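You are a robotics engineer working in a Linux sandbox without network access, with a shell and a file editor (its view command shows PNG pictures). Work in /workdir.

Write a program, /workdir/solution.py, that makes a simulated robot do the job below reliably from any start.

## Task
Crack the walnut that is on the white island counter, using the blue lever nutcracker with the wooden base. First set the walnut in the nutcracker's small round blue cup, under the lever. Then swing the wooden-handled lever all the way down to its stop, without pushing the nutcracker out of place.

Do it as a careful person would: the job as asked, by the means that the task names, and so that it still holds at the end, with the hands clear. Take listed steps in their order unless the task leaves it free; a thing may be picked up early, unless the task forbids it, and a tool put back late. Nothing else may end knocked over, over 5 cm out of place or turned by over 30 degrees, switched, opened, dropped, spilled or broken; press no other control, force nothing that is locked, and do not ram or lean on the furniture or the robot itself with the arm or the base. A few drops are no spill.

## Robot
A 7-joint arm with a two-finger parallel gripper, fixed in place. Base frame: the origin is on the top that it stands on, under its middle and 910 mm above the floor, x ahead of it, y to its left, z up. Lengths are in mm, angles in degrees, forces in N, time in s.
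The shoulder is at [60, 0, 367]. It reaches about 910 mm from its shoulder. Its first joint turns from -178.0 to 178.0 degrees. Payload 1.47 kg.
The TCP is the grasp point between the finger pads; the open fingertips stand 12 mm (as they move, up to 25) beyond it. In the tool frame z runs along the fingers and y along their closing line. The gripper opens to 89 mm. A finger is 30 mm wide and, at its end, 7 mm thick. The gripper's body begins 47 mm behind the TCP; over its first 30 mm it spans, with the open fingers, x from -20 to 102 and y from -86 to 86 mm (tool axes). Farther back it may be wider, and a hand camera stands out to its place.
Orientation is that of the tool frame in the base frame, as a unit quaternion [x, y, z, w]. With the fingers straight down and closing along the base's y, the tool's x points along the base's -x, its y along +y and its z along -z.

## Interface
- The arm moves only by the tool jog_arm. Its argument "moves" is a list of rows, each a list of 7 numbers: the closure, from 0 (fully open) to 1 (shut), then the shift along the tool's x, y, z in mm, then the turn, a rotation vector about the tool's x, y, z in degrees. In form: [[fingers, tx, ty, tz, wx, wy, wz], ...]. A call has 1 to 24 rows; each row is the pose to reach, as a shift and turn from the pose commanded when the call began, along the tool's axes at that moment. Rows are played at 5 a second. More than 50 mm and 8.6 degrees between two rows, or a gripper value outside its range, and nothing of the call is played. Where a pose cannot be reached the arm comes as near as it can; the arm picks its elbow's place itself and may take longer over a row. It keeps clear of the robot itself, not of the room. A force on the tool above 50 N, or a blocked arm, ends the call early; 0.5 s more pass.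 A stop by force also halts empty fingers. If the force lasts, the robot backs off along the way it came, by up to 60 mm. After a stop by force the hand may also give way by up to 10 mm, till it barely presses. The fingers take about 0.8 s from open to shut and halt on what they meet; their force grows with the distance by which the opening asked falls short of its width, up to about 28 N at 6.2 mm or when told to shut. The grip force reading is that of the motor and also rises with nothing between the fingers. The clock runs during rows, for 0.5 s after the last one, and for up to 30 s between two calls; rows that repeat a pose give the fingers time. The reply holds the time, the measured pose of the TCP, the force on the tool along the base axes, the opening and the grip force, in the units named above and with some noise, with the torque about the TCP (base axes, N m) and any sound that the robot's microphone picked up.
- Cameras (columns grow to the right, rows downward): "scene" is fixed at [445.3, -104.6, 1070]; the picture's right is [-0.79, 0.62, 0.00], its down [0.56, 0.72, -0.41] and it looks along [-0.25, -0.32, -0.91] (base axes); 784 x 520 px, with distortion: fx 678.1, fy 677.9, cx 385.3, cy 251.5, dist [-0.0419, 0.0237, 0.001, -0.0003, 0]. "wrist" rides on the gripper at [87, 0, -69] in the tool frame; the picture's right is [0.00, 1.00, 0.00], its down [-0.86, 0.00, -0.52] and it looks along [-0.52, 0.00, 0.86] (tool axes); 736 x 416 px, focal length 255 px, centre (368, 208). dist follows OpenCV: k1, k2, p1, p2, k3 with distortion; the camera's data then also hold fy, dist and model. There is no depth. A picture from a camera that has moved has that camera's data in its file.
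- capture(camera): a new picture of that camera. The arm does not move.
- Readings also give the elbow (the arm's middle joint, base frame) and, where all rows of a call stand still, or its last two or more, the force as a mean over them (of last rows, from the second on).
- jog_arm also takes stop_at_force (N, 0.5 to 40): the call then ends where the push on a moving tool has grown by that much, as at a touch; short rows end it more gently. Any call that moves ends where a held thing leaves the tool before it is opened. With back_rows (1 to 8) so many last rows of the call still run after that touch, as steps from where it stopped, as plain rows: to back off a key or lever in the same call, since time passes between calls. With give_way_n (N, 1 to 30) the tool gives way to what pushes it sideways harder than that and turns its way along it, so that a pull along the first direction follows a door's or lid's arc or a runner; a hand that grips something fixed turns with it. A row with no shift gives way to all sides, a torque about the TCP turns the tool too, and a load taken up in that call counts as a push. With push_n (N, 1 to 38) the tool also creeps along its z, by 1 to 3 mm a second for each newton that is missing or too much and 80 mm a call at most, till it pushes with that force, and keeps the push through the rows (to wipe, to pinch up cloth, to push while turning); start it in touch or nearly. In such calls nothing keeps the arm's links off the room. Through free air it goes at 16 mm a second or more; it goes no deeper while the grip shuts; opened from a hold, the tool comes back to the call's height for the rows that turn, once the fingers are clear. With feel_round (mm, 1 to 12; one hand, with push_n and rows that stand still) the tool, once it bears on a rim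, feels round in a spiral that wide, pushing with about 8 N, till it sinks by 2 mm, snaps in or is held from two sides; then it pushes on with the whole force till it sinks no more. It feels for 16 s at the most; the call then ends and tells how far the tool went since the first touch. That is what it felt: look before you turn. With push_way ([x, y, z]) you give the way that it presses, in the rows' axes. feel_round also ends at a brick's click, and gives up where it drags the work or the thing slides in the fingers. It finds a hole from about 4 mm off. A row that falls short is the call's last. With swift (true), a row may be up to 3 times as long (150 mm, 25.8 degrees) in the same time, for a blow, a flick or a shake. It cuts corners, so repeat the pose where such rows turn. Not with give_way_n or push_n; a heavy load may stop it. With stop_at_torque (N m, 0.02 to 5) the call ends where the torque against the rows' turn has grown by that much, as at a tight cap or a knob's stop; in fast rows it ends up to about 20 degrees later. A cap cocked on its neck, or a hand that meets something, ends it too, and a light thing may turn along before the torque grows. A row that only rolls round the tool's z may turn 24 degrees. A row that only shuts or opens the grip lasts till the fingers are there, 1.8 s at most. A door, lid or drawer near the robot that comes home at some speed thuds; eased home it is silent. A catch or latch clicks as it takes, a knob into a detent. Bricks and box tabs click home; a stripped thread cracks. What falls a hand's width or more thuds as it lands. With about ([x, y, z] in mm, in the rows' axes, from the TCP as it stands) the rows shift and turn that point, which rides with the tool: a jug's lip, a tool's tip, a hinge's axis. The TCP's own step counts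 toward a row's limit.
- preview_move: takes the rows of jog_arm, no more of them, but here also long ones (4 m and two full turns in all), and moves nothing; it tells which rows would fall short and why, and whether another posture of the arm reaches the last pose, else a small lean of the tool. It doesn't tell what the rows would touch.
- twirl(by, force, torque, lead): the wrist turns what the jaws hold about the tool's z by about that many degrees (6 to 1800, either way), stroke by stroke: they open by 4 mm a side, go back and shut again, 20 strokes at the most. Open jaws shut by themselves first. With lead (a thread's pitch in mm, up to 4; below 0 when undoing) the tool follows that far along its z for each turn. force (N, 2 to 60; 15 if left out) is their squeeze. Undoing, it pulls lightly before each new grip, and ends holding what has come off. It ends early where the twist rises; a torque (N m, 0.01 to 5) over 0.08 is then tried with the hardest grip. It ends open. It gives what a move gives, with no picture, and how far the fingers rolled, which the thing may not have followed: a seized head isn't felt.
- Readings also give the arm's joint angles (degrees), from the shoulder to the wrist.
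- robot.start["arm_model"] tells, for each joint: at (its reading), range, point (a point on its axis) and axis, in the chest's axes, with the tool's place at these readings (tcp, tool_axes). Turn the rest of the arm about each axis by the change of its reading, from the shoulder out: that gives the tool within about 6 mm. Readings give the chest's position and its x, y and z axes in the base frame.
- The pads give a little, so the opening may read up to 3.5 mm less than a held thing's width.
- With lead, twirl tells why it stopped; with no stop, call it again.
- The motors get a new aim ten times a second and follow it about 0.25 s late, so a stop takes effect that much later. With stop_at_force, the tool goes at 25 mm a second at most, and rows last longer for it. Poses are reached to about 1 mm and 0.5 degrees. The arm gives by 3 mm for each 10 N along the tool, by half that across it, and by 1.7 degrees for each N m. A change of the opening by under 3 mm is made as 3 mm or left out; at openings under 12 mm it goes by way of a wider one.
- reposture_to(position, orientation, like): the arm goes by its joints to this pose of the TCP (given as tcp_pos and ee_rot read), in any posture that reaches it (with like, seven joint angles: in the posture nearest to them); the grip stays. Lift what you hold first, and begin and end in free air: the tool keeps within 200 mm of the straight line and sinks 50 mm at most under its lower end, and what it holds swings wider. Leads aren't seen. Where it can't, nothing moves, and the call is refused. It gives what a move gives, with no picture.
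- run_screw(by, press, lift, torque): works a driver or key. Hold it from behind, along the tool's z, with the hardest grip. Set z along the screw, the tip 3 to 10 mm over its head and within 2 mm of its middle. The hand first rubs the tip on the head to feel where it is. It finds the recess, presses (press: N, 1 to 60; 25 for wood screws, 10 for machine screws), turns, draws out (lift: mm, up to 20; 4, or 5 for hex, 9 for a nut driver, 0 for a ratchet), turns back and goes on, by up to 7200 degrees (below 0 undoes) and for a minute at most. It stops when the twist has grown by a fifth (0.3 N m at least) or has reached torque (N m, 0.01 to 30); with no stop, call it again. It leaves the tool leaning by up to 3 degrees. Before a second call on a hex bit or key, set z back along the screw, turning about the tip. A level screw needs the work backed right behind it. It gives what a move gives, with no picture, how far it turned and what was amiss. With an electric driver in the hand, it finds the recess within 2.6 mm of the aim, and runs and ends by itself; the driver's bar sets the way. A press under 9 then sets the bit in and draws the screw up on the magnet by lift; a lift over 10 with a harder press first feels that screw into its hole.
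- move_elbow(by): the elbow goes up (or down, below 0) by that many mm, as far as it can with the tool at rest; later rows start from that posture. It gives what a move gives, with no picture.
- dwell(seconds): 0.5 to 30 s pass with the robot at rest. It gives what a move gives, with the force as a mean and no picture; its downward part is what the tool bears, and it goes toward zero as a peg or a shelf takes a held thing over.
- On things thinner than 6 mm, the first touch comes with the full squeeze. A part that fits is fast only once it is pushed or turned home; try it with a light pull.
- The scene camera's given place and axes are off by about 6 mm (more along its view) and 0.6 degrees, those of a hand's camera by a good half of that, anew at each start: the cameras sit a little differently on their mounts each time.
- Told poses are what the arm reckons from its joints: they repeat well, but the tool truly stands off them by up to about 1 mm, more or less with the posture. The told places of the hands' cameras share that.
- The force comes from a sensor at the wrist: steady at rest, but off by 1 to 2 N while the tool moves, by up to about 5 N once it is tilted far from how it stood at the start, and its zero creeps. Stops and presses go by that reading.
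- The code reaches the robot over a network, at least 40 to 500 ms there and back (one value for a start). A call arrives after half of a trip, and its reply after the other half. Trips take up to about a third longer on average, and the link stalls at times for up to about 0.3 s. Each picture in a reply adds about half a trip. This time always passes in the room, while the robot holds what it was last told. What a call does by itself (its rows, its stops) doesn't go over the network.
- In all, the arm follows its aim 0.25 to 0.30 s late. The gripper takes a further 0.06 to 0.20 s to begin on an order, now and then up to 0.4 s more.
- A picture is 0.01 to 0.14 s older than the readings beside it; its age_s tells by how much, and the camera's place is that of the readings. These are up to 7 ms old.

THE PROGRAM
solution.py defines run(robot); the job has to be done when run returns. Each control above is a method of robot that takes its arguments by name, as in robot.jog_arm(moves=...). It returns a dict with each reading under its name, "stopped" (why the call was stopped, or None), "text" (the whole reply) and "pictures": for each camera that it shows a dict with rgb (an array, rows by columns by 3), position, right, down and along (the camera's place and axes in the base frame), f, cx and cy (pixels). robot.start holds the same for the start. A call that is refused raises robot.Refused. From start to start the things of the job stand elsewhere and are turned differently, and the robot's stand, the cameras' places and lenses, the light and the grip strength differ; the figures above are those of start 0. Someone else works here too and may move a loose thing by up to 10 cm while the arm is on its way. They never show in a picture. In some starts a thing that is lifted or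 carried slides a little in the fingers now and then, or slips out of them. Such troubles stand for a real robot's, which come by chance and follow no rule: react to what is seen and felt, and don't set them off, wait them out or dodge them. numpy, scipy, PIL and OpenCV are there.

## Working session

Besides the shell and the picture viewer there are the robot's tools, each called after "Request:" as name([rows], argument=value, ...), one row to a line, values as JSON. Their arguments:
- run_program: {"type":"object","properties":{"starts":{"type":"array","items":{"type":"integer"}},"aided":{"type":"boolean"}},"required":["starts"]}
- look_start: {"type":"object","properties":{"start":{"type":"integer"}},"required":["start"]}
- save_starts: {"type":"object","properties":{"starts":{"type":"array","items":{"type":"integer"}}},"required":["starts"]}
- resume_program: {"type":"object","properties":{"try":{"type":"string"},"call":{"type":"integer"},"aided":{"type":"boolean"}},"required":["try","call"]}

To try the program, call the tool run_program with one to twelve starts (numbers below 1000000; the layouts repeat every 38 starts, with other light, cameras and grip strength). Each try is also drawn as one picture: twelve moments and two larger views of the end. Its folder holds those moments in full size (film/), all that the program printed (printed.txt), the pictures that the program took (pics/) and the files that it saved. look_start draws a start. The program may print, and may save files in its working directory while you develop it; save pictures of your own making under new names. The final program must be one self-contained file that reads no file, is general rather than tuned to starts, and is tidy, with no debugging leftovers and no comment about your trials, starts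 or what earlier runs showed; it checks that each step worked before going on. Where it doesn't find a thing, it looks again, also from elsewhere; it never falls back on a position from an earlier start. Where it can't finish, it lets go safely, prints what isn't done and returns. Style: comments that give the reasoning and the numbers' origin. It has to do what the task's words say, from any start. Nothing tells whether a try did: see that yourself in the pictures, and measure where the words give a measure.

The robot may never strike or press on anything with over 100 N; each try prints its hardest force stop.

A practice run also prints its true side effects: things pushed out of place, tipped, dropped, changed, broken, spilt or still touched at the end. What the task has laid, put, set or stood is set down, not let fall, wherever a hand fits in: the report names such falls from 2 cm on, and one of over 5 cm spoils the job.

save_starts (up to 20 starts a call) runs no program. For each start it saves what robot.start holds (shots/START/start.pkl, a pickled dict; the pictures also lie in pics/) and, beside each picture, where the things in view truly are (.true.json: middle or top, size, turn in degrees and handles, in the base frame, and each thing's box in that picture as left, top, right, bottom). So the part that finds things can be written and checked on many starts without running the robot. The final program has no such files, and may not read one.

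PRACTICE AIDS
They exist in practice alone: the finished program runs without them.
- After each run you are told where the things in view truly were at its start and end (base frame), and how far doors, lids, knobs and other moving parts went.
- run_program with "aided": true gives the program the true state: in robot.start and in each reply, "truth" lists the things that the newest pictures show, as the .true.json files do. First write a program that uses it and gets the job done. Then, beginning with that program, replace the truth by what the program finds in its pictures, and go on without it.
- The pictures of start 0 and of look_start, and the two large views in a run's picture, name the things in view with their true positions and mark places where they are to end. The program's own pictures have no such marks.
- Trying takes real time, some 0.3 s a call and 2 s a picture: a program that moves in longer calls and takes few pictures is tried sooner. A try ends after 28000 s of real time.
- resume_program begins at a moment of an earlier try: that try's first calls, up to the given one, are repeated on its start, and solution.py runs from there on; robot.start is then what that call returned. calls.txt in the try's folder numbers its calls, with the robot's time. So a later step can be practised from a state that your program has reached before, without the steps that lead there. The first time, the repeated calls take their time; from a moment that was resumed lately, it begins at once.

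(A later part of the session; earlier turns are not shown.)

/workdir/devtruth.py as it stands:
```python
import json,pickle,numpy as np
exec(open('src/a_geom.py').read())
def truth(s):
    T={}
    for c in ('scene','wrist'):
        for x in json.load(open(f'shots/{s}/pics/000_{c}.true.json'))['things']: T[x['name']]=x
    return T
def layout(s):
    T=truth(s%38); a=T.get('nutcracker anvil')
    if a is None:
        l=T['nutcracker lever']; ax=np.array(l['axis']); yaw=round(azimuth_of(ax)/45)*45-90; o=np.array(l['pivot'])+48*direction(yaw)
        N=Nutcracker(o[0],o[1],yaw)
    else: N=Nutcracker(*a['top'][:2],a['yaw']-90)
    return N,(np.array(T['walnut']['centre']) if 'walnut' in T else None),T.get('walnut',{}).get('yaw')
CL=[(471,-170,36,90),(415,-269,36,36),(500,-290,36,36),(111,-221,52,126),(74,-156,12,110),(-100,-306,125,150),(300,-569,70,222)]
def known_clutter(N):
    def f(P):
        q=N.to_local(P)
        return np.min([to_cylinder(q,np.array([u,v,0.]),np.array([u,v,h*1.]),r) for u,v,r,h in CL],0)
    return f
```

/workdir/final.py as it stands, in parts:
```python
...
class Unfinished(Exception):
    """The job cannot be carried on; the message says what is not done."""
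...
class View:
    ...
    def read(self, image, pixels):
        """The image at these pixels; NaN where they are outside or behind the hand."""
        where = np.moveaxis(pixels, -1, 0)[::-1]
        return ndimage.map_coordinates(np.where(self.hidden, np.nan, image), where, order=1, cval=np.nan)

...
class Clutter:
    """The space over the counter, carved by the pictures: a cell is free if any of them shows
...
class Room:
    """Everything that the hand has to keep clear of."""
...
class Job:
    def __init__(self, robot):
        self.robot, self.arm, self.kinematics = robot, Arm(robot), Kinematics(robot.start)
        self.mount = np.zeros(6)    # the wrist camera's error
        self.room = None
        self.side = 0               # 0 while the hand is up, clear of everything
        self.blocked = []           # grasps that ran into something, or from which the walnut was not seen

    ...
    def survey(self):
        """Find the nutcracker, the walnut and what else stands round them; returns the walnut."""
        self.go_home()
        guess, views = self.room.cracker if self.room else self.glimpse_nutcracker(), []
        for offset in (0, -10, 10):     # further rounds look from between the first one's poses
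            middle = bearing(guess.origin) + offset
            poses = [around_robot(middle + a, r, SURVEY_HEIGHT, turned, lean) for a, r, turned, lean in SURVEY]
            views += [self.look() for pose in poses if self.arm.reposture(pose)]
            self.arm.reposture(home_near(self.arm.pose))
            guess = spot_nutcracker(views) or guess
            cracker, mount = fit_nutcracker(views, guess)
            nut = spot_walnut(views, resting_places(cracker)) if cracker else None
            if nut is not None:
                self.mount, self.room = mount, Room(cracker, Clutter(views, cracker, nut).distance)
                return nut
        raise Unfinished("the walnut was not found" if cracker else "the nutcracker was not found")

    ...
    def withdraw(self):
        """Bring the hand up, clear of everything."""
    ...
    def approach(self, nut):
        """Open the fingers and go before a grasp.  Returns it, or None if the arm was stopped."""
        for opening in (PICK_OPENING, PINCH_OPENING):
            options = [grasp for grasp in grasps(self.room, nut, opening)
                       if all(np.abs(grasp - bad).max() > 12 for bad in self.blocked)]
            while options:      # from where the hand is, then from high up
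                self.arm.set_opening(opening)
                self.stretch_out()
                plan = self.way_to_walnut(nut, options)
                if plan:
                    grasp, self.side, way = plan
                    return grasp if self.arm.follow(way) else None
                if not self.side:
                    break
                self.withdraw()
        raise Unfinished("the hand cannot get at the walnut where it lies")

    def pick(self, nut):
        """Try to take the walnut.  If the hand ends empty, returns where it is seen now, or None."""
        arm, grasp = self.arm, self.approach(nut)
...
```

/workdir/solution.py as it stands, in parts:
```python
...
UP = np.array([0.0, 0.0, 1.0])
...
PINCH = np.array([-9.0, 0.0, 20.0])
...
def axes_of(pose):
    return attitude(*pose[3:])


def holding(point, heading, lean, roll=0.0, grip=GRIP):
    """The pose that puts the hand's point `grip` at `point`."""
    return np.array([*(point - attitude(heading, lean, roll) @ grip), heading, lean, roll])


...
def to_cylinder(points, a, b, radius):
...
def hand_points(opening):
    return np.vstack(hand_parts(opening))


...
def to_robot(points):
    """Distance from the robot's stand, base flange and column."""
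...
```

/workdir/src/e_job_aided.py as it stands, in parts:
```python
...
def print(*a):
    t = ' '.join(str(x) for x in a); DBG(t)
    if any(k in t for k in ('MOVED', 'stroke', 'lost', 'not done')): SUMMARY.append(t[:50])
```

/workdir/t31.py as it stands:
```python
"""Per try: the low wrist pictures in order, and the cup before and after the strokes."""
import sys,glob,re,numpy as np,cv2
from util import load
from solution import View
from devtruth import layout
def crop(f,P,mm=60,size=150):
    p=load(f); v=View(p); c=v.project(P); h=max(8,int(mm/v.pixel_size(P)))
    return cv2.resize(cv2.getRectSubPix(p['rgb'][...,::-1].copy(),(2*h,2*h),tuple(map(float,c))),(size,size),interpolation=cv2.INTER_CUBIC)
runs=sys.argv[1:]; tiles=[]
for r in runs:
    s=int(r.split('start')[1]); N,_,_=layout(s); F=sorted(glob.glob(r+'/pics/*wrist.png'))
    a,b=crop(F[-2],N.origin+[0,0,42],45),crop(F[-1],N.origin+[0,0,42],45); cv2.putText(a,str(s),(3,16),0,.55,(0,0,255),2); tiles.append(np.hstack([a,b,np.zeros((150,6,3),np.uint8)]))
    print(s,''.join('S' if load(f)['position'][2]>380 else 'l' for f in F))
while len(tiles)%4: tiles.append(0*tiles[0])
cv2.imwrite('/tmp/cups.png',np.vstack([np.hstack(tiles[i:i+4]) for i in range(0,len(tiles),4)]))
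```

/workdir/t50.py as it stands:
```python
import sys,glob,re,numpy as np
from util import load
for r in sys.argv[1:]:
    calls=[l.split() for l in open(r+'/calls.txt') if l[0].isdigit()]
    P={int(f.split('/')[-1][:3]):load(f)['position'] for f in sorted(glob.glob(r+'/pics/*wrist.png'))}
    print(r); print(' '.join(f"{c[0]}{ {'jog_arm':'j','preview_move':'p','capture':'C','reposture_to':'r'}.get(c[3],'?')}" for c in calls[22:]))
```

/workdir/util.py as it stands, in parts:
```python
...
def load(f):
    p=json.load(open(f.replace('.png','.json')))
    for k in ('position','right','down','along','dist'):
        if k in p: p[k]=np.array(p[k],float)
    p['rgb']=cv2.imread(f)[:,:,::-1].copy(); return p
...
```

View /tmp/cups.png

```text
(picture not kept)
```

View /workdir/runs/048_start316/film.png

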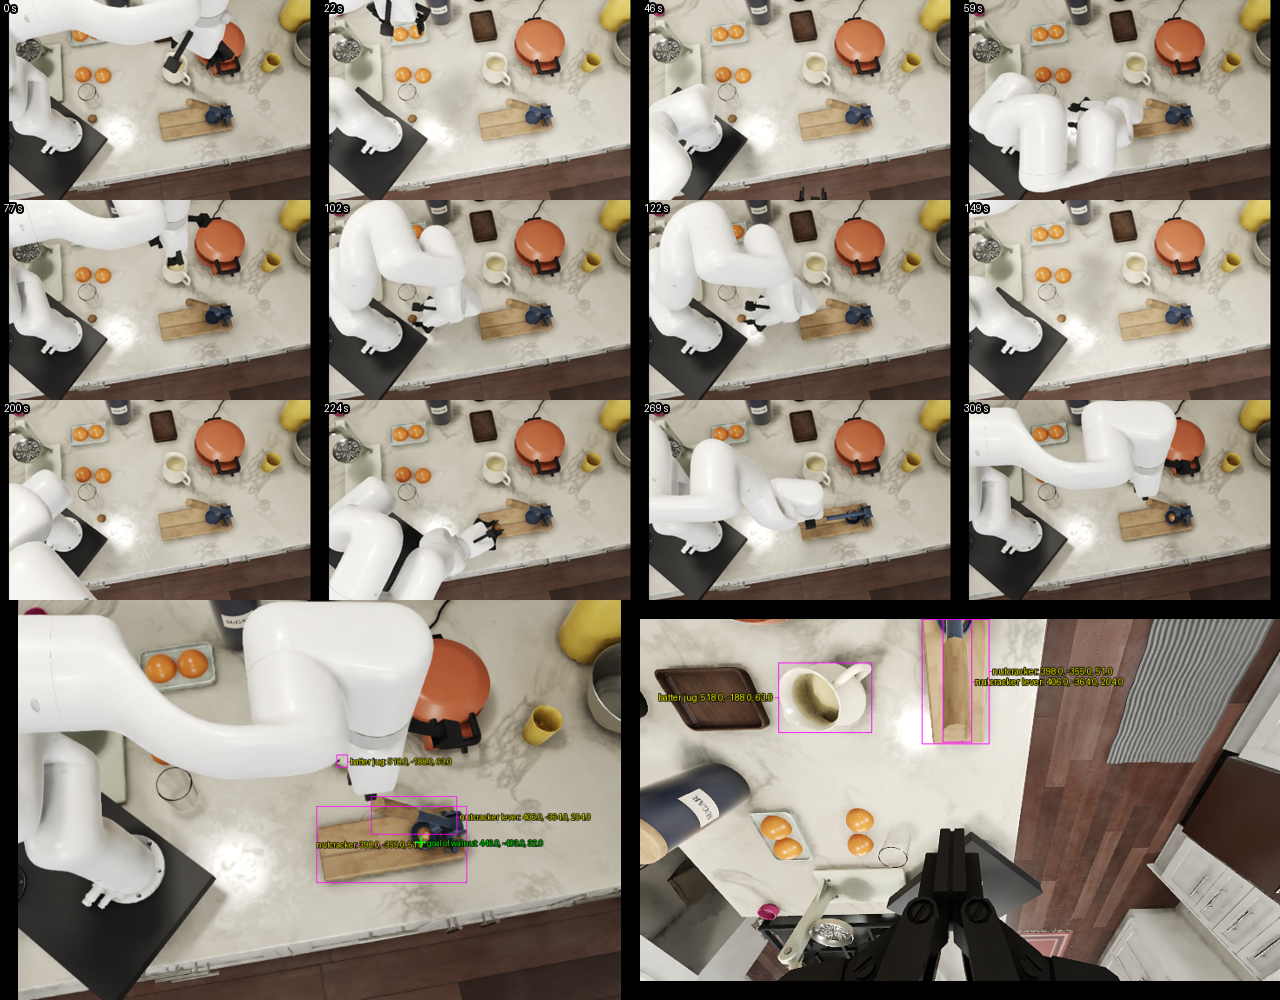

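```bash
cd /workdir && cmp cand.py solution.py && cmp cand.py final.py && echo same && ls runs | tail -3 && cat > prev_tail.txt <<'E'


_run = run


def run(robot):
    class Spy:
        def __getattr__(self, name):
            value = getattr(robot, name)
            if name == "preview_move":
                def call(**kw):
                    reply = value(**kw)
                    if "fall short" in reply["text"]:
                        print("PREVIEW", len(kw["moves"]), reply["text"][:420].replace("\n", " | "))
                    return reply
                return call
            if name in ("jog_arm", "reposture_to"):
                def call(**kw):
                    reply = value(**kw)
                    for line in reply["text"].splitlines():
                        if any(w in line for w in ("leant", "blocked", "fell", "left the", "stopped")):
                            print(reply["clock"], line[:110], reply["tcp_pos"], np.round(reply["joint angles"]))
                    return reply
                return call
            return value
    _run(Spy())
E
cat cand.py prev_tail.txt > solution.py
```

```text
same
048_start321
048_start322
048_start323
```

Request:
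run_program(starts=[314,316,320])

```text
start 314: the program ran to its end; ended at 153 s after 78 calls; force stops 0; side effects: none; picture: runs/049_start314/film.png
truly, at the start (base frame, mm): walnut middle [175.0, -4.0, 15.0], turned -100.0 degrees; nutcracker anvil top [445.0, -403.0, 32.0], turned -135.0 degrees; nutcracker lever middle [406.0, -364.0, 204.0], turned to -0.0 degrees (shut 0.0, open 55.0); canister lid middle [636.0, 212.0, 202.0], turned -45.0 degrees; orange half middle [343.0, 81.0, 18.0], turned -45.0 degrees; small tumbler middle [233.0, 49.0, 45.0], turned -45.0 degrees
truly, at the end (base frame, mm): nutcracker anvil top [445.0, -403.0, 32.0], turned -135.0 degrees; nutcracker lever middle [406.0, -364.0, 204.0], turned to -0.0 degrees (shut 0.0, open 55.0); nutcracker middle [398.0, -355.0, 51.0], turned -135.0 degrees; batter jug middle [518.0, -188.0, 63.0], turned -105.0 degrees
truly, parts that move: nutcracker lever turns from 0 (shut) to 55 (open) degrees: -0 at the start, -0 to 55 on the way, -0 at the end; citrus press lever turns from 0 (shut) to 55 (open) degrees: -0 at the start, -0 to -0 on the way, -0 at the end; waffle iron lid turns from 0 (shut) to 102 (open) degrees: -0 at the start, -0 to -0 on the way, -0 at the end; cookie mold drawer slides from 0 (shut) to 316 (open) mm: 0 at the start, 0 to 0 on the way, 0 at the end; napkin drawer slides from 0 (shut) to 316 (open) mm: 0 at the start, 0 to 0 on the way, 0 at the end; waffle iron switch turns from 0 (shut) to 44 (open) degrees: -0 at the start, -0 to -0 on the way, -0 at the end
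PREVIEW 24 would fall short: row 17, 18 (row 17: joint 1 at its end (1 is at the shoulder); short by 6.0 mm and 31.0 degrees; another posture of the arm reaches the last pose)
77.5 stopped in row 8: the force on the tool changed by as much as was asked; the commanded pose now lies on the ro [434.4, -399.8, 63.1] [ -70.   42.   13.  130.  152.   56. -169.]
The walnut is cracked: the lever has been down to its stop.

start 316: the program ran to its end; ended at 89 s after 38 calls; force stops 0; side effects: nutcracker lever was not taken as far as it goes; picture: runs/049_start316/film.png
truly, at the start (base frame, mm): walnut middle [168.0, -10.0, 15.0], turned -34.0 degrees; nutcracker anvil top [446.0, -403.0, 32.0], turned -135.0 degrees; nutcracker lever middle [406.0, -364.0, 204.0], turned to -0.0 degrees (shut 0.0, open 55.0)
truly, at the end (base frame, mm): walnut middle [141.0, 49.0, 15.0], turned -30.0 degrees; nutcracker anvil top [446.0, -403.0, 32.0], turned -135.0 degrees; nutcracker lever middle [406.0, -364.0, 204.0], turned to -0.0 degrees (shut 0.0, open 55.0); batter jug middle [518.0, -188.0, 63.0], turned -105.0 degrees; nutcracker middle [398.0, -355.0, 51.0], turned -135.0 degrees
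truly, parts that move: nutcracker lever turns from 0 (shut) to 55 (open) degrees: -0 at the start, -0 to -0 on the way, -0 at the end; waffle iron lid turns from 0 (shut) to 102 (open) degrees: -0 at the start, -0 to -0 on the way, -0 at the end; citrus press lever turns from 0 (shut) to 55 (open) degrees: -0 at the start, -0 to -0 on the way, -0 at the end; cookie mold drawer slides from 0 (shut) to 316 (open) mm: 0 at the start, 0 to 0 on the way, 0 at the end; napkin drawer slides from 0 (shut) to 316 (open) mm: 0 at the start, 0 to 0 on the way, 0 at the end; ramekin drawer slides from 0 (shut) to 316 (open) mm: 0 at the start, 0 to 0 on the way, 0 at the end; waffle iron switch turns from 0 (shut) to 44 (open) degrees: -0 at the start, -0 to -0 on the way, -0 at the end
Not done, the walnut is not cracked: the hand cannot get at the walnut where it lies.

start 320: the program ran to its end; ended at 168 s after 77 calls; force stops 0; side effects: none; picture: runs/049_start320/film.png
truly, at the start (base frame, mm): walnut middle [160.0, -21.0, 15.0], turned -79.0 degrees; nutcracker anvil top [446.0, -403.0, 32.0], turned -135.0 degrees; nutcracker lever middle [406.0, -364.0, 204.0], turned to -0.0 degrees (shut 0.0, open 55.0); canister lid middle [636.0, 212.0, 202.0], turned -45.0 degrees
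truly, at the end (base frame, mm): nutcracker anvil top [446.0, -403.0, 32.0], turned -135.0 degrees; nutcracker lever middle [406.0, -364.0, 204.0], turned to -0.0 degrees (shut 0.0, open 55.0); nutcracker middle [398.0, -355.0, 51.0], turned -135.0 degrees; batter jug middle [518.0, -188.0, 63.0], turned -105.0 degrees
truly, parts that move: nutcracker lever turns from 0 (shut) to 55 (open) degrees: -0 at the start, -0 to 55 on the way, -0 at the end; citrus press lever turns from 0 (shut) to 55 (open) degrees: -0 at the start, -0 to -0 on the way, -0 at the end; waffle iron lid turns from 0 (shut) to 102 (open) degrees: -0 at the start, -0 to -0 on the way, -0 at the end; napkin drawer slides from 0 (shut) to 316 (open) mm: 0 at the start, 0 to 0 on the way, 0 at the end; cookie mold drawer slides from 0 (shut) to 316 (open) mm: 0 at the start, 0 to 0 on the way, 0 at the end; waffle iron switch turns from 0 (shut) to 44 (open) degrees: -0 at the start, -0 to -0 on the way, -0 at the end
86.6 stopped in row 9: the force on the tool changed by as much as was asked; the commanded pose now lies on the ro [437.1, -400.5, 60.8] [ -70.   43.   13.  129.  153.   56. -170.]
The walnut is cracked: the lever has been down to its stop.
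```

```bash
cd /workdir && cp cand.py solution.py && python3 t50.py runs/049_start316 && ls runs/049_start316/pics | grep png | tail -4 && ls runs/049_start316/film
```

```text
runs/049_start316
23r 24j 25j 26p 27j 28j 29C 30j 31C 32j 33C 34p 35j 36j 37j 38r
027_wrist.png
036_wrist.png
039_wrist.png
041_wrist.png
00_0s.png
01_5s.png
02_11s.png
03_17s.png
04_24s.png
05_29s.png
06_50s.png
07_57s.png
08_77s.png
09_83s.png
10_89s.png
11_89s.png
```

View /workdir/runs/049_start316/film.png

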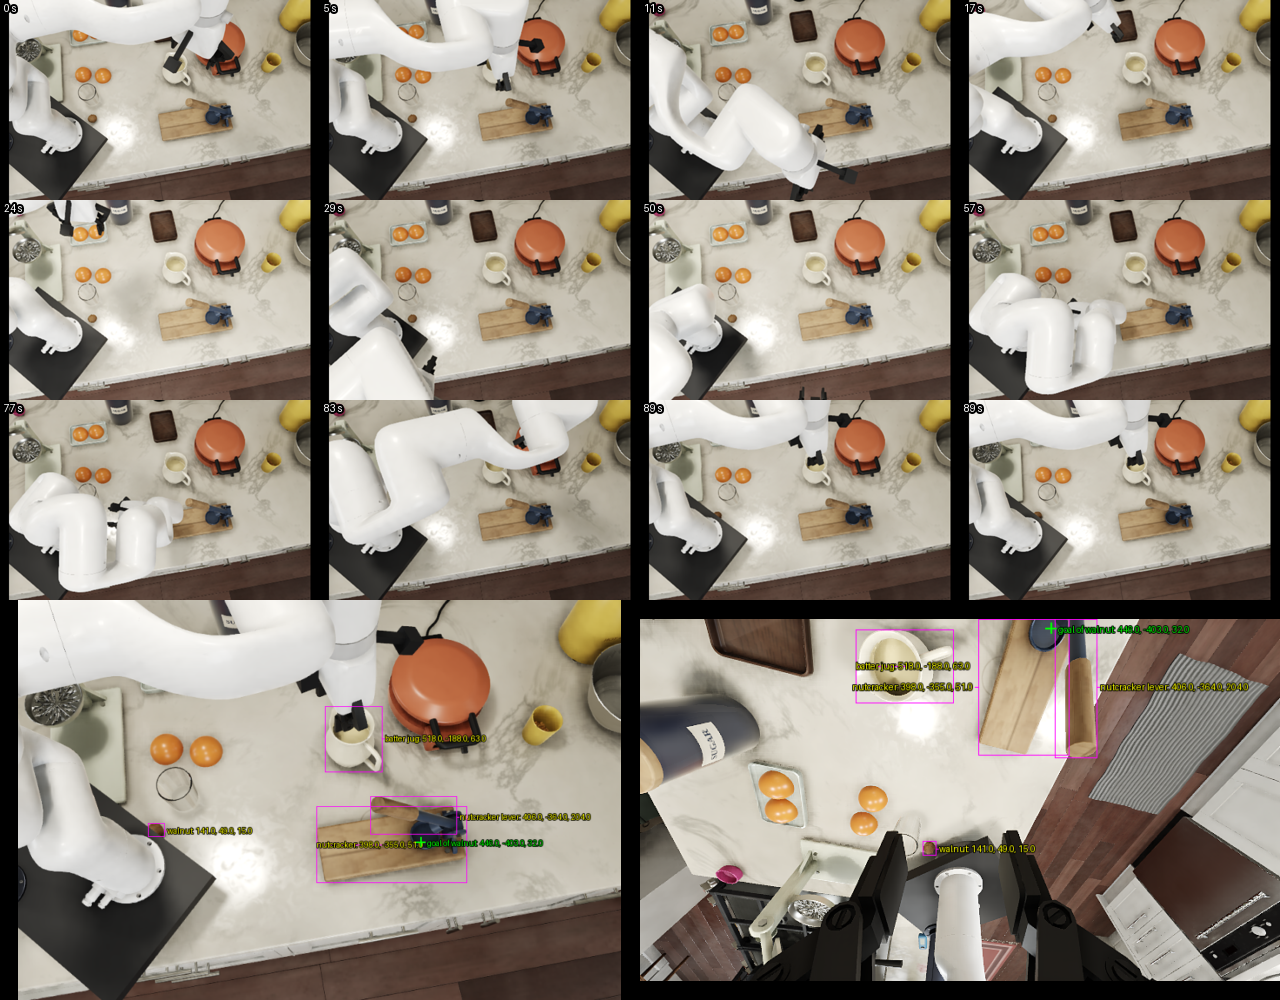

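```bash
cd /workdir && export OMP_NUM_THREADS=1 && grep -h -A8 '"small tumbler"' -r shots/*/pics/*.true.json | head -0; python3 - <<'E'
import json,glob
for f in glob.glob('shots/*/**/*.true.json',recursive=True):
    d=json.load(open(f))
    L=d if isinstance(d,list) else d.get('things',d)
    s=json.dumps(d)
    if 'tumbler' in s:
        for t in (L if isinstance(L,list) else L.values()):
            if 'tumbler' in json.dumps(t): print(f,t)
        break
E
cat > t51.py <<'E'
import numpy as np, itertools, sys
from solution import *
T=np.array([233.,49,0])
def world(p): return np.min([to_robot(p), to_cylinder(p,T,T+90*UP,33), to_cylinder(p,np.array([343.,81,0]),np.array([343.,81,36]),38), 3*p[:,2]],axis=0)
for nut in [(141,49),(158,34),(150,20),(165,50),(166,16)]:
    nut=np.array([*nut,15.]); out=[]
    for op,grip in ((44,PINCH),(44,np.array([0,0,20.])),(44,np.array([9,0,20.]))):
        hand=hand_points(op)[::2]
        for h,l,r in itertools.product(range(0,360,10),range(0,76,7),range(-180,180,10)):
            pose=holding(nut,h,l,r,grip); A=axes_of(pose)
            if abs(A[2,1])>0.6: continue
            g=world(hand@A.T+pose[:3]).min()
            if g>-6: out.append((round(g,1),h,l,r,grip[0]))
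    out.sort(reverse=True); print(nut,out[:8],flush=True)
E
timeout 550 python3 t51.py
```

```text
shots/2/pics/000_wrist.true.json {'name': 'small tumbler', 'centre': [233.0, 50.0, 45.0], 'size': [72.0, 72.0, 90.0], 'yaw': -45.0, 'tilt': 0, 'foot_top_z': [0.0, 90.0], 'box': [399, 0, 459, 28]}
[141.  49.  15.] [(np.float64(3.2), 210, 21, 30, np.float64(0.0)), (np.float64(0.9), 220, 21, 40, np.float64(0.0)), (np.float64(0.5), 190, 21, 20, np.float64(0.0)), (np.float64(0.4), 180, 21, 10, np.float64(0.0)), (np.float64(0.0), 190, 14, 20, np.float64(9.0)), (np.float64(0.0), 180, 14, 10, np.float64(9.0)), (np.float64(-0.3), 200, 21, 30, np.float64(0.0)), (np.float64(-0.5), 230, 42, -140, np.float64(9.0))]
[158.  34.  15.] [(np.float64(6.5), 260, 7, -100, np.float64(-9.0)), (np.float64(6.2), 250, 7, -110, np.float64(-9.0)), (np.float64(5.5), 270, 7, -90, np.float64(-9.0)), (np.float64(5.2), 260, 14, -90, np.float64(-9.0)), (np.float64(5.0), 130, 7, 120, np.float64(-9.0)), (np.float64(4.9), 120, 7, 120, np.float64(-9.0)), (np.float64(4.3), 240, 7, -120, np.float64(-9.0)), (np.float64(4.2), 270, 14, -90, np.float64(-9.0))]
[150.  20.  15.] [(np.float64(5.0), 130, 14, 130, np.float64(-9.0)), (np.float64(3.4), 140, 28, 140, np.float64(9.0)), (np.float64(3.2), 140, 21, 140, np.float64(0.0)), (np.float64(3.0), 190, 7, -170, np.float64(-9.0)), (np.float64(3.0), 180, 7, -180, np.float64(-9.0)), (np.float64(2.9), 240, 14, -110, np.float64(-9.0)), (np.float64(2.6), 150, 28, 150, np.float64(9.0)), (np.float64(2.5), 170, 7, 170, np.float64(-9.0))]
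[165.  50.  15.] [(np.float64(7.4), 300, 7, -60, np.float64(-9.0)), (np.float64(7.3), 290, 7, -70, np.float64(-9.0)), (np.float64(6.9), 280, 14, -80, np.float64(-9.0)), (np.float64(6.9), 230, 21, 50, np.float64(-9.0)), (np.float64(6.8), 250, 7, -110, np.float64(0.0)), (np.float64(6.4), 180, 14, 10, np.float64(-9.0)), (np.float64(6.2), 280, 14, -70, np.float64(-9.0)), (np.float64(6.1), 260, 14, -100, np.float64(0.0))]
[166.  16.  15.] [(np.float64(7.5), 130, 14, 120, np.float64(0.0)), (np.float64(7.3), 120, 14, 100, np.float64(-9.0)), (np.float64(7.2), 120, 70, -10, np.float64(-9.0)), (np.float64(6.9), 120, 63, -10, np.float64(-9.0)), (np.float64(6.5), 120, 14, 110, np.float64(0.0)), (np.float64(6.0), 140, 14, 140, np.float64(9.0)), (np.float64(6.0), 110, 14, 90, np.float64(-9.0)), (np.float64(5.7), 110, 14, 100, np.float64(-9.0))]
```

```bash
cd /workdir && python3 - <<'E'
s=open('cand.py').read()
def rep(a,b):
    global s
    assert s.count(a)==1,a
    s=s.replace(a,b)
rep('''        self.room = None
''','''        self.room = None
        self.surveyed = None        # the walnut's place in the latest survey
''')
rep('''                self.mount, self.room = mount, Room(cracker, Clutter(views, cracker, nut).distance)
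                return nut
''','''                self.room = Room(cracker, Clutter(views, cracker, nut).distance)
                self.mount, self.surveyed = mount, nut
                return nut
''')
rep('''        """Open the fingers and go before a grasp.  Returns it, or None if the arm was stopped."""
''','''        """Open the fingers and go before a grasp.  Returns it, or None if a new survey is called for."""
''')
rep('''                self.withdraw()
        raise Unfinished("the hand cannot get at the walnut where it lies")
''','''                self.withdraw()
        if nut is not self.surveyed:
            return None         # placed by one picture only: look from all round before giving up
        raise Unfinished("the hand cannot get at the walnut where it lies")
''')
open('cand.py','w').write(s)
E
cp cand.py solution.py && awk 'length>120' solution.py | wc -l && python3 -c "import solution" && diff final.py solution.py; cat > res_tail.txt <<'E'
E
ls *_tail.txt; sed -n 1,40p resume_tail.txt 2>/dev/null
```

```text
0
930a931
>         self.surveyed = None        # the walnut's place in the latest survey
969c970,971
<                 self.mount, self.room = mount, Room(cracker, Clutter(views, cracker, nut).distance)
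---
>                 self.room = Room(cracker, Clutter(views, cracker, nut).distance)
>                 self.mount, self.surveyed = mount, nut
1043c1045
<         """Open the fingers and go before a grasp.  Returns it, or None if the arm was stopped."""
---
>         """Open the fingers and go before a grasp.  Returns it, or None if a new survey is called for."""
1056a1059,1060
>         if nut is not self.surveyed:
>             return None         # placed by one picture only: look from all round before giving up
blind_tail.txt
prev_tail.txt
push_tail.txt
res_tail.txt
wrap_tail.txt
```

Request:
run_program(starts=[324,325,326,327,328,329,330,331,332,333,334,335])

```text
start 324: the program ran to its end; ended at 249 s after 112 calls; force stops 0; side effects: none; picture: runs/050_start324/film.png
truly, at the start (base frame, mm): walnut middle [165.0, -42.0, 15.0], turned 93.0 degrees; nutcracker anvil top [481.0, -438.0, 32.0], turned -135.0 degrees; nutcracker lever middle [442.0, -399.0, 204.0], turned to -0.0 degrees (shut 0.0, open 55.0); nutcracker middle [433.0, -391.0, 51.0], turned -135.0 degrees; batter jug middle [554.0, -224.0, 63.0], turned -105.0 degrees
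truly, at the end (base frame, mm): nutcracker anvil top [481.0, -438.0, 32.0], turned -135.0 degrees; nutcracker lever middle [442.0, -399.0, 204.0], turned to -0.0 degrees (shut 0.0, open 55.0); nutcracker middle [433.0, -391.0, 51.0], turned -135.0 degrees; batter jug middle [554.0, -224.0, 63.0], turned -105.0 degrees
truly, parts that move: nutcracker lever turns from 0 (shut) to 55 (open) degrees: -0 at the start, -0 to 55 on the way, -0 at the end; citrus press lever turns from 0 (shut) to 55 (open) degrees: -0 at the start, -0 to -0 on the way, -0 at the end; cookie mold drawer slides from 0 (shut) to 316 (open) mm: 0 at the start, 0 to 0 on the way, 0 at the end; napkin drawer slides from 0 (shut) to 316 (open) mm: 0 at the start, 0 to 0 on the way, 0 at the end; waffle iron switch turns from 0 (shut) to 44 (open) degrees: -0 at the start, -0 to -0 on the way, -0 at the end; waffle iron lid turns from 0 (shut) to 102 (open) degrees: -0 at the start, -0 to -0 on the way, -0 at the end
The walnut is cracked: the lever has been down to its stop.

start 325: the program ran to its end; ended at 152 s after 76 calls; force stops 0; side effects: none; picture: runs/050_start325/film.png
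truly, at the start (base frame, mm): walnut middle [46.0, -193.0, 15.0], turned -104.0 degrees; nutcracker anvil top [30.0, -650.0, 32.0], turned 180.0 degrees; nutcracker lever middle [30.0, -594.0, 204.0], turned to -0.0 degrees (shut 0.0, open 55.0)
truly, at the end (base frame, mm): nutcracker anvil top [30.0, -650.0, 32.0], turned 180.0 degrees; nutcracker lever middle [30.0, -594.0, 204.0], turned to -0.0 degrees (shut 0.0, open 55.0); batter jug middle [233.0, -550.0, 63.0], turned -150.0 degrees; nutcracker middle [30.0, -583.0, 51.0], turned 180.0 degrees
truly, parts that move: nutcracker lever turns from 0 (shut) to 55 (open) degrees: -0 at the start, -0 to 55 on the way, -0 at the end; citrus press lever turns from 0 (shut) to 55 (open) degrees: -0 at the start, -0 to -0 on the way, -0 at the end; cookie mold drawer slides from 0 (shut) to 316 (open) mm: 0 at the start, 0 to 0 on the way, 0 at the end; napkin drawer slides from 0 (shut) to 316 (open) mm: 0 at the start, 0 to 0 on the way, 0 at the end; waffle iron switch turns from 0 (shut) to 44 (open) degrees: -0 at the start, -0 to -0 on the way, -0 at the end; waffle iron lid turns from 0 (shut) to 102 (open) degrees: -0 at the start, -0 to -0 on the way, -0 at the end
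The walnut is cracked: the lever has been down to its stop.

start 326: the program ran to its end; ended at 169 s after 76 calls; force stops 0; side effects: none; picture: runs/050_start326/film.png
truly, at the start (base frame, mm): walnut middle [27.0, -187.0, 15.0], turned 38.0 degrees; nutcracker anvil top [30.0, -600.0, 32.0], turned -180.0 degrees; nutcracker lever middle [30.0, -544.0, 204.0], turned to -0.0 degrees (shut 0.0, open 55.0)
truly, at the end (base frame, mm): nutcracker anvil top [30.0, -600.0, 32.0], turned -180.0 degrees; nutcracker lever middle [30.0, -544.0, 204.0], turned to -0.0 degrees (shut 0.0, open 55.0); nutcracker middle [30.0, -533.0, 51.0], turned -180.0 degrees; batter jug middle [233.0, -500.0, 63.0], turned -150.0 degrees
truly, parts that move: nutcracker lever turns from 0 (shut) to 55 (open) degrees: -0 at the start, -0 to 55 on the way, -0 at the end; citrus press lever turns from 0 (shut) to 55 (open) degrees: -0 at the start, -0 to -0 on the way, -0 at the end; cookie mold drawer slides from 0 (shut) to 316 (open) mm: 0 at the start, 0 to 0 on the way, 0 at the end; napkin drawer slides from 0 (shut) to 316 (open) mm: 0 at the start, 0 to 0 on the way, 0 at the end; ramekin drawer slides from 0 (shut) to 316 (open) mm: 0 at the start, 0 to 0 on the way, 0 at the end; waffle iron switch turns from 0 (shut) to 44 (open) degrees: -0 at the start, -0 to -0 on the way, -0 at the end; waffle iron lid turns from 0 (shut) to 102 (open) degrees: -0 at the start, -0 to -0 on the way, -0 at the end
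The walnut is cracked: the lever has been down to its stop.

start 327: the program ran to its end; ended at 169 s after 84 calls; force stops 0; side effects: none; picture: runs/050_start327/film.png
truly, at the start (base frame, mm): walnut middle [284.0, -114.0, 15.0], turned -80.0 degrees; nutcracker anvil top [481.0, -438.0, 32.0], turned -135.0 degrees; nutcracker lever middle [442.0, -399.0, 204.0], turned to -0.0 degrees (shut 0.0, open 55.0); citrus press lever middle [229.0, 257.0, 339.0], turned to -0.0 degrees (shut 0.0, open 55.0)
truly, at the end (base frame, mm): nutcracker anvil top [481.0, -438.0, 32.0], turned -135.0 degrees; nutcracker lever middle [442.0, -399.0, 204.0], turned to -0.0 degrees (shut 0.0, open 55.0); nutcracker middle [433.0, -391.0, 51.0], turned -135.0 degrees; batter jug middle [554.0, -224.0, 63.0], turned -105.0 degrees
truly, parts that move: nutcracker lever turns from 0 (shut) to 55 (open) degrees: -0 at the start, -0 to 55 on the way, -0 at the end; citrus press lever turns from 0 (shut) to 55 (open) degrees: -0 at the start, -0 to -0 on the way, -0 at the end; cookie mold drawer slides from 0 (shut) to 316 (open) mm: 0 at the start, 0 to 0 on the way, 0 at the end; napkin drawer slides from 0 (shut) to 316 (open) mm: 0 at the start, 0 to 0 on the way, 0 at the end; waffle iron switch turns from 0 (shut) to 44 (open) degrees: -0 at the start, -0 to -0 on the way, -0 at the end; waffle iron lid turns from 0 (shut) to 102 (open) degrees: -0 at the start, -0 to -0 on the way, -0 at the end
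The walnut is cracked: the lever has been down to its stop.

start 328: the program ran to its end; ended at 281 s after 161 calls; force stops 0; side effects: none; picture: runs/050_start328/film.png
truly, at the start (base frame, mm): walnut middle [86.0, -190.0, 15.0], turned -15.0 degrees; nutcracker anvil top [446.0, -403.0, 32.0], turned -135.0 degrees; nutcracker lever middle [406.0, -364.0, 204.0], turned to -0.0 degrees (shut 0.0, open 55.0)
truly, at the end (base frame, mm): nutcracker anvil top [446.0, -403.0, 32.0], turned -135.0 degrees; nutcracker lever middle [406.0, -364.0, 204.0], turned to -0.0 degrees (shut 0.0, open 55.0); nutcracker middle [398.0, -355.0, 51.0], turned -135.0 degrees; batter jug middle [518.0, -188.0, 63.0], turned -105.0 degrees
truly, parts that move: nutcracker lever turns from 0 (shut) to 55 (open) degrees: -0 at the start, -0 to 55 on the way, -0 at the end; waffle iron lid turns from 0 (shut) to 102 (open) degrees: -0 at the start, -0 to -0 on the way, -0 at the end; citrus press lever turns from 0 (shut) to 55 (open) degrees: -0 at the start, -0 to -0 on the way, -0 at the end; cookie mold drawer slides from 0 (shut) to 316 (open) mm: 0 at the start, 0 to 0 on the way, 0 at the end; napkin drawer slides from 0 (shut) to 316 (open) mm: 0 at the start, 0 to 0 on the way, 0 at the end; ramekin drawer slides from 0 (shut) to 316 (open) mm: 0 at the start, 0 to 0 on the way, 0 at the end; waffle iron switch turns from 0 (shut) to 44 (open) degrees: -0 at the start, -0 to -0 on the way, -0 at the end
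The walnut is cracked: the lever has been down to its stop.

start 329: the program ran to its end; ended at 164 s after 77 calls; force stops 0; side effects: none; picture: runs/050_start329/film.png
truly, at the start (base frame, mm): walnut middle [159.0, -59.0, 15.0], turned -164.0 degrees; nutcracker anvil top [481.0, -438.0, 32.0], turned -135.0 degrees; nutcracker lever middle [442.0, -399.0, 204.0], turned to -0.0 degrees (shut 0.0, open 55.0); canister lid middle [672.0, 177.0, 202.0], turned -45.0 degrees
truly, at the end (base frame, mm): nutcracker anvil top [481.0, -438.0, 32.0], turned -135.0 degrees; nutcracker lever middle [442.0, -399.0, 204.0], turned to -0.0 degrees (shut 0.0, open 55.0); nutcracker middle [433.0, -391.0, 51.0], turned -135.0 degrees; batter jug middle [554.0, -224.0, 63.0], turned -105.0 degrees
truly, parts that move: nutcracker lever turns from 0 (shut) to 55 (open) degrees: -0 at the start, -0 to 55 on the way, -0 at the end; citrus press lever turns from 0 (shut) to 55 (open) degrees: -0 at the start, -0 to -0 on the way, -0 at the end; cookie mold drawer slides from 0 (shut) to 316 (open) mm: 0 at the start, 0 to 0 on the way, 0 at the end; napkin drawer slides from 0 (shut) to 316 (open) mm: 0 at the start, 0 to 0 on the way, 0 at the end; ramekin drawer slides from 0 (shut) to 316 (open) mm: 0 at the start, 0 to 0 on the way, 0 at the end; waffle iron switch turns from 0 (shut) to 44 (open) degrees: -0 at the start, -0 to -0 on the way, -0 at the end; waffle iron lid turns from 0 (shut) to 102 (open) degrees: -0 at the start, -0 to -0 on the way, -0 at the end
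The walnut is cracked: the lever has been down to its stop.

start 330: the program ran to its end; ended at 171 s after 76 calls; force stops 0; side effects: none; picture: runs/050_start330/film.png
truly, at the start (base frame, mm): walnut middle [233.0, -112.0, 15.0], turned -113.0 degrees; nutcracker anvil top [446.0, -403.0, 32.0], turned -135.0 degrees; nutcracker lever middle [406.0, -364.0, 204.0], turned to -0.0 degrees (shut 0.0, open 55.0); citrus press lever middle [193.0, 293.0, 339.0], turned to -0.0 degrees (shut 0.0, open 55.0); canister lid middle [636.0, 212.0, 202.0], turned -45.0 degrees
truly, at the end (base frame, mm): nutcracker anvil top [446.0, -403.0, 32.0], turned -135.0 degrees; nutcracker lever middle [406.0, -364.0, 204.0], turned to -0.0 degrees (shut 0.0, open 55.0); nutcracker middle [398.0, -355.0, 51.0], turned -135.0 degrees; batter jug middle [518.0, -188.0, 63.0], turned -105.0 degrees
truly, parts that move: nutcracker lever turns from 0 (shut) to 55 (open) degrees: -0 at the start, -0 to 55 on the way, -0 at the end; citrus press lever turns from 0 (shut) to 55 (open) degrees: -0 at the start, -0 to -0 on the way, -0 at the end; waffle iron lid turns from 0 (shut) to 102 (open) degrees: -0 at the start, -0 to -0 on the way, -0 at the end; napkin drawer slides from 0 (shut) to 316 (open) mm: 0 at the start, 0 to 0 on the way, 0 at the end; cookie mold drawer slides from 0 (shut) to 316 (open) mm: 0 at the start, 0 to 0 on the way, 0 at the end; waffle iron switch turns from 0 (shut) to 44 (open) degrees: -0 at the start, -0 to -0 on the way, -0 at the end
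The walnut is cracked: the lever has been down to its stop.

start 331: the program ran to its end; ended at 152 s after 76 calls; force stops 0; side effects: none; picture: runs/050_start331/film.png
truly, at the start (base frame, mm): walnut middle [203.0, -367.0, 15.0], turned -33.0 degrees; nutcracker anvil top [481.0, -438.0, 32.0], turned -135.0 degrees; nutcracker lever middle [442.0, -399.0, 204.0], turned to -0.0 degrees (shut 0.0, open 55.0)
truly, at the end (base frame, mm): nutcracker anvil top [481.0, -438.0, 32.0], turned -135.0 degrees; nutcracker lever middle [442.0, -399.0, 204.0], turned to -0.0 degrees (shut 0.0, open 55.0); nutcracker middle [433.0, -391.0, 51.0], turned -135.0 degrees; batter jug middle [554.0, -224.0, 63.0], turned -105.0 degrees
truly, parts that move: nutcracker lever turns from 0 (shut) to 55 (open) degrees: -0 at the start, -0 to 55 on the way, -0 at the end; citrus press lever turns from 0 (shut) to 55 (open) degrees: -0 at the start, -0 to -0 on the way, -0 at the end; napkin drawer slides from 0 (shut) to 316 (open) mm: 0 at the start, 0 to 0 on the way, 0 at the end; cookie mold drawer slides from 0 (shut) to 316 (open) mm: 0 at the start, 0 to 0 on the way, 0 at the end; waffle iron switch turns from 0 (shut) to 44 (open) degrees: -0 at the start, -0 to -0 on the way, -0 at the end; waffle iron lid turns from 0 (shut) to 102 (open) degrees: -0 at the start, -0 to -0 on the way, -0 at the end
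The walnut is cracked: the lever has been down to its stop.

start 332: the program ran to its end; ended at 185 s after 84 calls; force stops 0; side effects: none; picture: runs/050_start332/film.png
truly, at the start (base frame, mm): walnut middle [104.0, -242.0, 15.0], turned -88.0 degrees; nutcracker anvil top [446.0, -403.0, 32.0], turned -135.0 degrees; nutcracker lever middle [406.0, -364.0, 204.0], turned to -0.0 degrees (shut 0.0, open 55.0); batter jug middle [518.0, -188.0, 63.0], turned -105.0 degrees
truly, at the end (base frame, mm): nutcracker anvil top [446.0, -403.0, 32.0], turned -135.0 degrees; nutcracker lever middle [406.0, -364.0, 204.0], turned to -0.0 degrees (shut 0.0, open 55.0); nutcracker middle [398.0, -355.0, 51.0], turned -135.0 degrees; batter jug middle [518.0, -188.0, 63.0], turned -105.0 degrees
truly, parts that move: nutcracker lever turns from 0 (shut) to 55 (open) degrees: -0 at the start, -0 to 55 on the way, -0 at the end; waffle iron lid turns from 0 (shut) to 102 (open) degrees: -0 at the start, -0 to -0 on the way, -0 at the end; citrus press lever turns from 0 (shut) to 55 (open) degrees: -0 at the start, -0 to -0 on the way, -0 at the end; cookie mold drawer slides from 0 (shut) to 316 (open) mm: 0 at the start, 0 to 0 on the way, 0 at the end; napkin drawer slides from 0 (shut) to 316 (open) mm: 0 at the start, 0 to 0 on the way, 0 at the end; waffle iron switch turns from 0 (shut) to 44 (open) degrees: -0 at the start, -0 to -0 on the way, -0 at the end
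The walnut is cracked: the lever has been down to its stop.

start 333: the program ran to its end; ended at 166 s after 84 calls; force stops 0; side effects: none; picture: runs/050_start333/film.png
truly, at the start (base frame, mm): walnut middle [201.0, -247.0, 15.0], turned -156.0 degrees; nutcracker anvil top [481.0, -438.0, 32.0], turned -135.0 degrees; nutcracker lever middle [442.0, -399.0, 204.0], turned to -0.0 degrees (shut 0.0, open 55.0)
truly, at the end (base frame, mm): nutcracker anvil top [481.0, -438.0, 32.0], turned -135.0 degrees; nutcracker lever middle [442.0, -399.0, 204.0], turned to -0.0 degrees (shut 0.0, open 55.0); nutcracker middle [433.0, -391.0, 51.0], turned -135.0 degrees; batter jug middle [554.0, -224.0, 63.0], turned -105.0 degrees
truly, parts that move: nutcracker lever turns from 0 (shut) to 55 (open) degrees: -0 at the start, -0 to 55 on the way, -0 at the end; citrus press lever turns from 0 (shut) to 55 (open) degrees: -0 at the start, -0 to -0 on the way, -0 at the end; cookie mold drawer slides from 0 (shut) to 316 (open) mm: 0 at the start, 0 to 0 on the way, 0 at the end; napkin drawer slides from 0 (shut) to 316 (open) mm: 0 at the start, 0 to 0 on the way, 0 at the end; waffle iron switch turns from 0 (shut) to 44 (open) degrees: -0 at the start, -0 to -0 on the way, -0 at the end; waffle iron lid turns from 0 (shut) to 102 (open) degrees: -0 at the start, -0 to -0 on the way, -0 at the end
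The walnut is cracked: the lever has been down to its stop.

start 334: the program ran to its end; ended at 165 s after 76 calls; force stops 0; side effects: none; picture: runs/050_start334/film.png
truly, at the start (base frame, mm): walnut middle [304.0, -117.0, 15.0], turned -104.0 degrees; nutcracker anvil top [481.0, -438.0, 32.0], turned -135.0 degrees; nutcracker lever middle [442.0, -399.0, 204.0], turned to -0.0 degrees (shut 0.0, open 55.0)
truly, at the end (base frame, mm): nutcracker anvil top [481.0, -438.0, 32.0], turned -135.0 degrees; nutcracker lever middle [442.0, -399.0, 204.0], turned to -0.0 degrees (shut 0.0, open 55.0); nutcracker middle [433.0, -391.0, 51.0], turned -135.0 degrees; batter jug middle [554.0, -224.0, 63.0], turned -105.0 degrees
truly, parts that move: nutcracker lever turns from 0 (shut) to 55 (open) degrees: -0 at the start, -0 to 55 on the way, -0 at the end; citrus press lever turns from 0 (shut) to 55 (open) degrees: -0 at the start, -0 to -0 on the way, -0 at the end; cookie mold drawer slides from 0 (shut) to 316 (open) mm: 0 at the start, 0 to 0 on the way, 0 at the end; napkin drawer slides from 0 (shut) to 316 (open) mm: 0 at the start, 0 to 0 on the way, 0 at the end; waffle iron switch turns from 0 (shut) to 44 (open) degrees: -0 at the start, -0 to -0 on the way, -0 at the end; waffle iron lid turns from 0 (shut) to 102 (open) degrees: -0 at the start, -0 to -0 on the way, -0 at the end
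The walnut is cracked: the lever has been down to its stop.

start 335: the program ran to its end; ended at 158 s after 76 calls; force stops 0; side effects: none; picture: runs/050_start335/film.png
truly, at the start (base frame, mm): walnut middle [286.0, -148.0, 15.0], turned -122.0 degrees; nutcracker anvil top [446.0, -403.0, 32.0], turned -135.0 degrees; nutcracker lever middle [406.0, -364.0, 204.0], turned to -0.0 degrees (shut 0.0, open 55.0)
truly, at the end (base frame, mm): nutcracker anvil top [446.0, -403.0, 32.0], turned -135.0 degrees; nutcracker lever middle [406.0, -364.0, 204.0], turned to -0.0 degrees (shut 0.0, open 55.0); nutcracker middle [398.0, -355.0, 51.0], turned -135.0 degrees; batter jug middle [518.0, -188.0, 63.0], turned -105.0 degrees
truly, parts that move: nutcracker lever turns from 0 (shut) to 55 (open) degrees: -0 at the start, -0 to 55 on the way, -0 at the end; waffle iron lid turns from 0 (shut) to 102 (open) degrees: -0 at the start, -0 to -0 on the way, -0 at the end; citrus press lever turns from 0 (shut) to 55 (open) degrees: -0 at the start, -0 to -0 on the way, -0 at the end; napkin drawer slides from 0 (shut) to 316 (open) mm: 0 at the start, 0 to 0 on the way, 0 at the end; cookie mold drawer slides from 0 (shut) to 316 (open) mm: 0 at the start, 0 to 0 on the way, 0 at the end; waffle iron switch turns from 0 (shut) to 44 (open) degrees: -0 at the start, -0 to -0 on the way, -0 at the end
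The walnut is cracked: the lever has been down to its stop.
```

```bash
cd /workdir && cp cand.py final.py && export OMP_NUM_THREADS=1 && python3 t31.py runs/050_* && python3 t50.py runs/050_start324 runs/050_start328
```

```text
324 SSSSSSSSSSSllllllllllllllSl
325 SSSSSSSSSSSlllllSS
326 SSSSSSSSSSSlllllSl
327 SSSSSSSSSSSllllllllSS
328 SSSSSSSSSSSlllSSSSSSSSSllSSSSSSSSSlllllll
329 SSSSSSSSSSSlllllSS
330 SSSSSSSSSSSlllllll
331 SSSSSSSSSSSlllllSS
332 SSSSSSSSSSSllllllllll
333 SSSSSSSSSSSllllllllSS
334 SSSSSSSSSSSlllllSS
335 SSSSSSSSSSSlllllll
runs/050_start324
23r 24j 25j 26p 27j 28j 29C 30j 31C 32j 33C 34j 35p 36j 37C 38j 39C 40j 41j 42j 43j 44j 45j 46j 47C 48j 49p 50j 51C 52j 53C 54j 55j 56j 57j 58j 59j 60j 61C 62j 63p 64j 65C 66j 67C 68j 69j 70j 71p 72j 73C 74j 75j 76C 77j 78j 79j 80j 81j 82j 83C 84j 85p 86j 87j 88C 89j 90j 91j 92j 93j 94j 95j 96j 97j 98j 99j 100j 101j 102j 103j 104j 105j 106j 107C 108p 109j 110j 111j 112r
runs/050_start328
23r 24j 25j 26p 27j 28j 29C 30j 31C 32j 33C 34p 35j 36j 37r 38j 39r 40r 41C 42r 43C 44r 45C 46r 47C 48r 49C 50r 51C 52r 53C 54r 55C 56r 57C 58r 59j 60j 61p 62j 63j 64C 65j 66C 67j 68j 69j 70p 71p 72p 73p 74p 75p 76p 77p 78j 79j 80j 81j 82p 83j 84j 85r 86j 87r 88r 89C 90r 91C 92r 93C 94r 95C 96r 97C 98r 99C 100r 101C 102r 103C 104r 105C 106r 107j 108j 109p 110j 111j 112C 113j 114C 115j 116j 117j 118p 119j 120j 121C 122j 123j 124C 125j 126j 127j 128j 129j 130j 131C 132j 133p 134j 135j 136j 137C 138j 139j 140j 141j 142j 143j 144j 145j 146j 147j 148j 149j 150j 151j 152j 153j 154j 155j 156C 157p 158j 159j 160j 161r
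```

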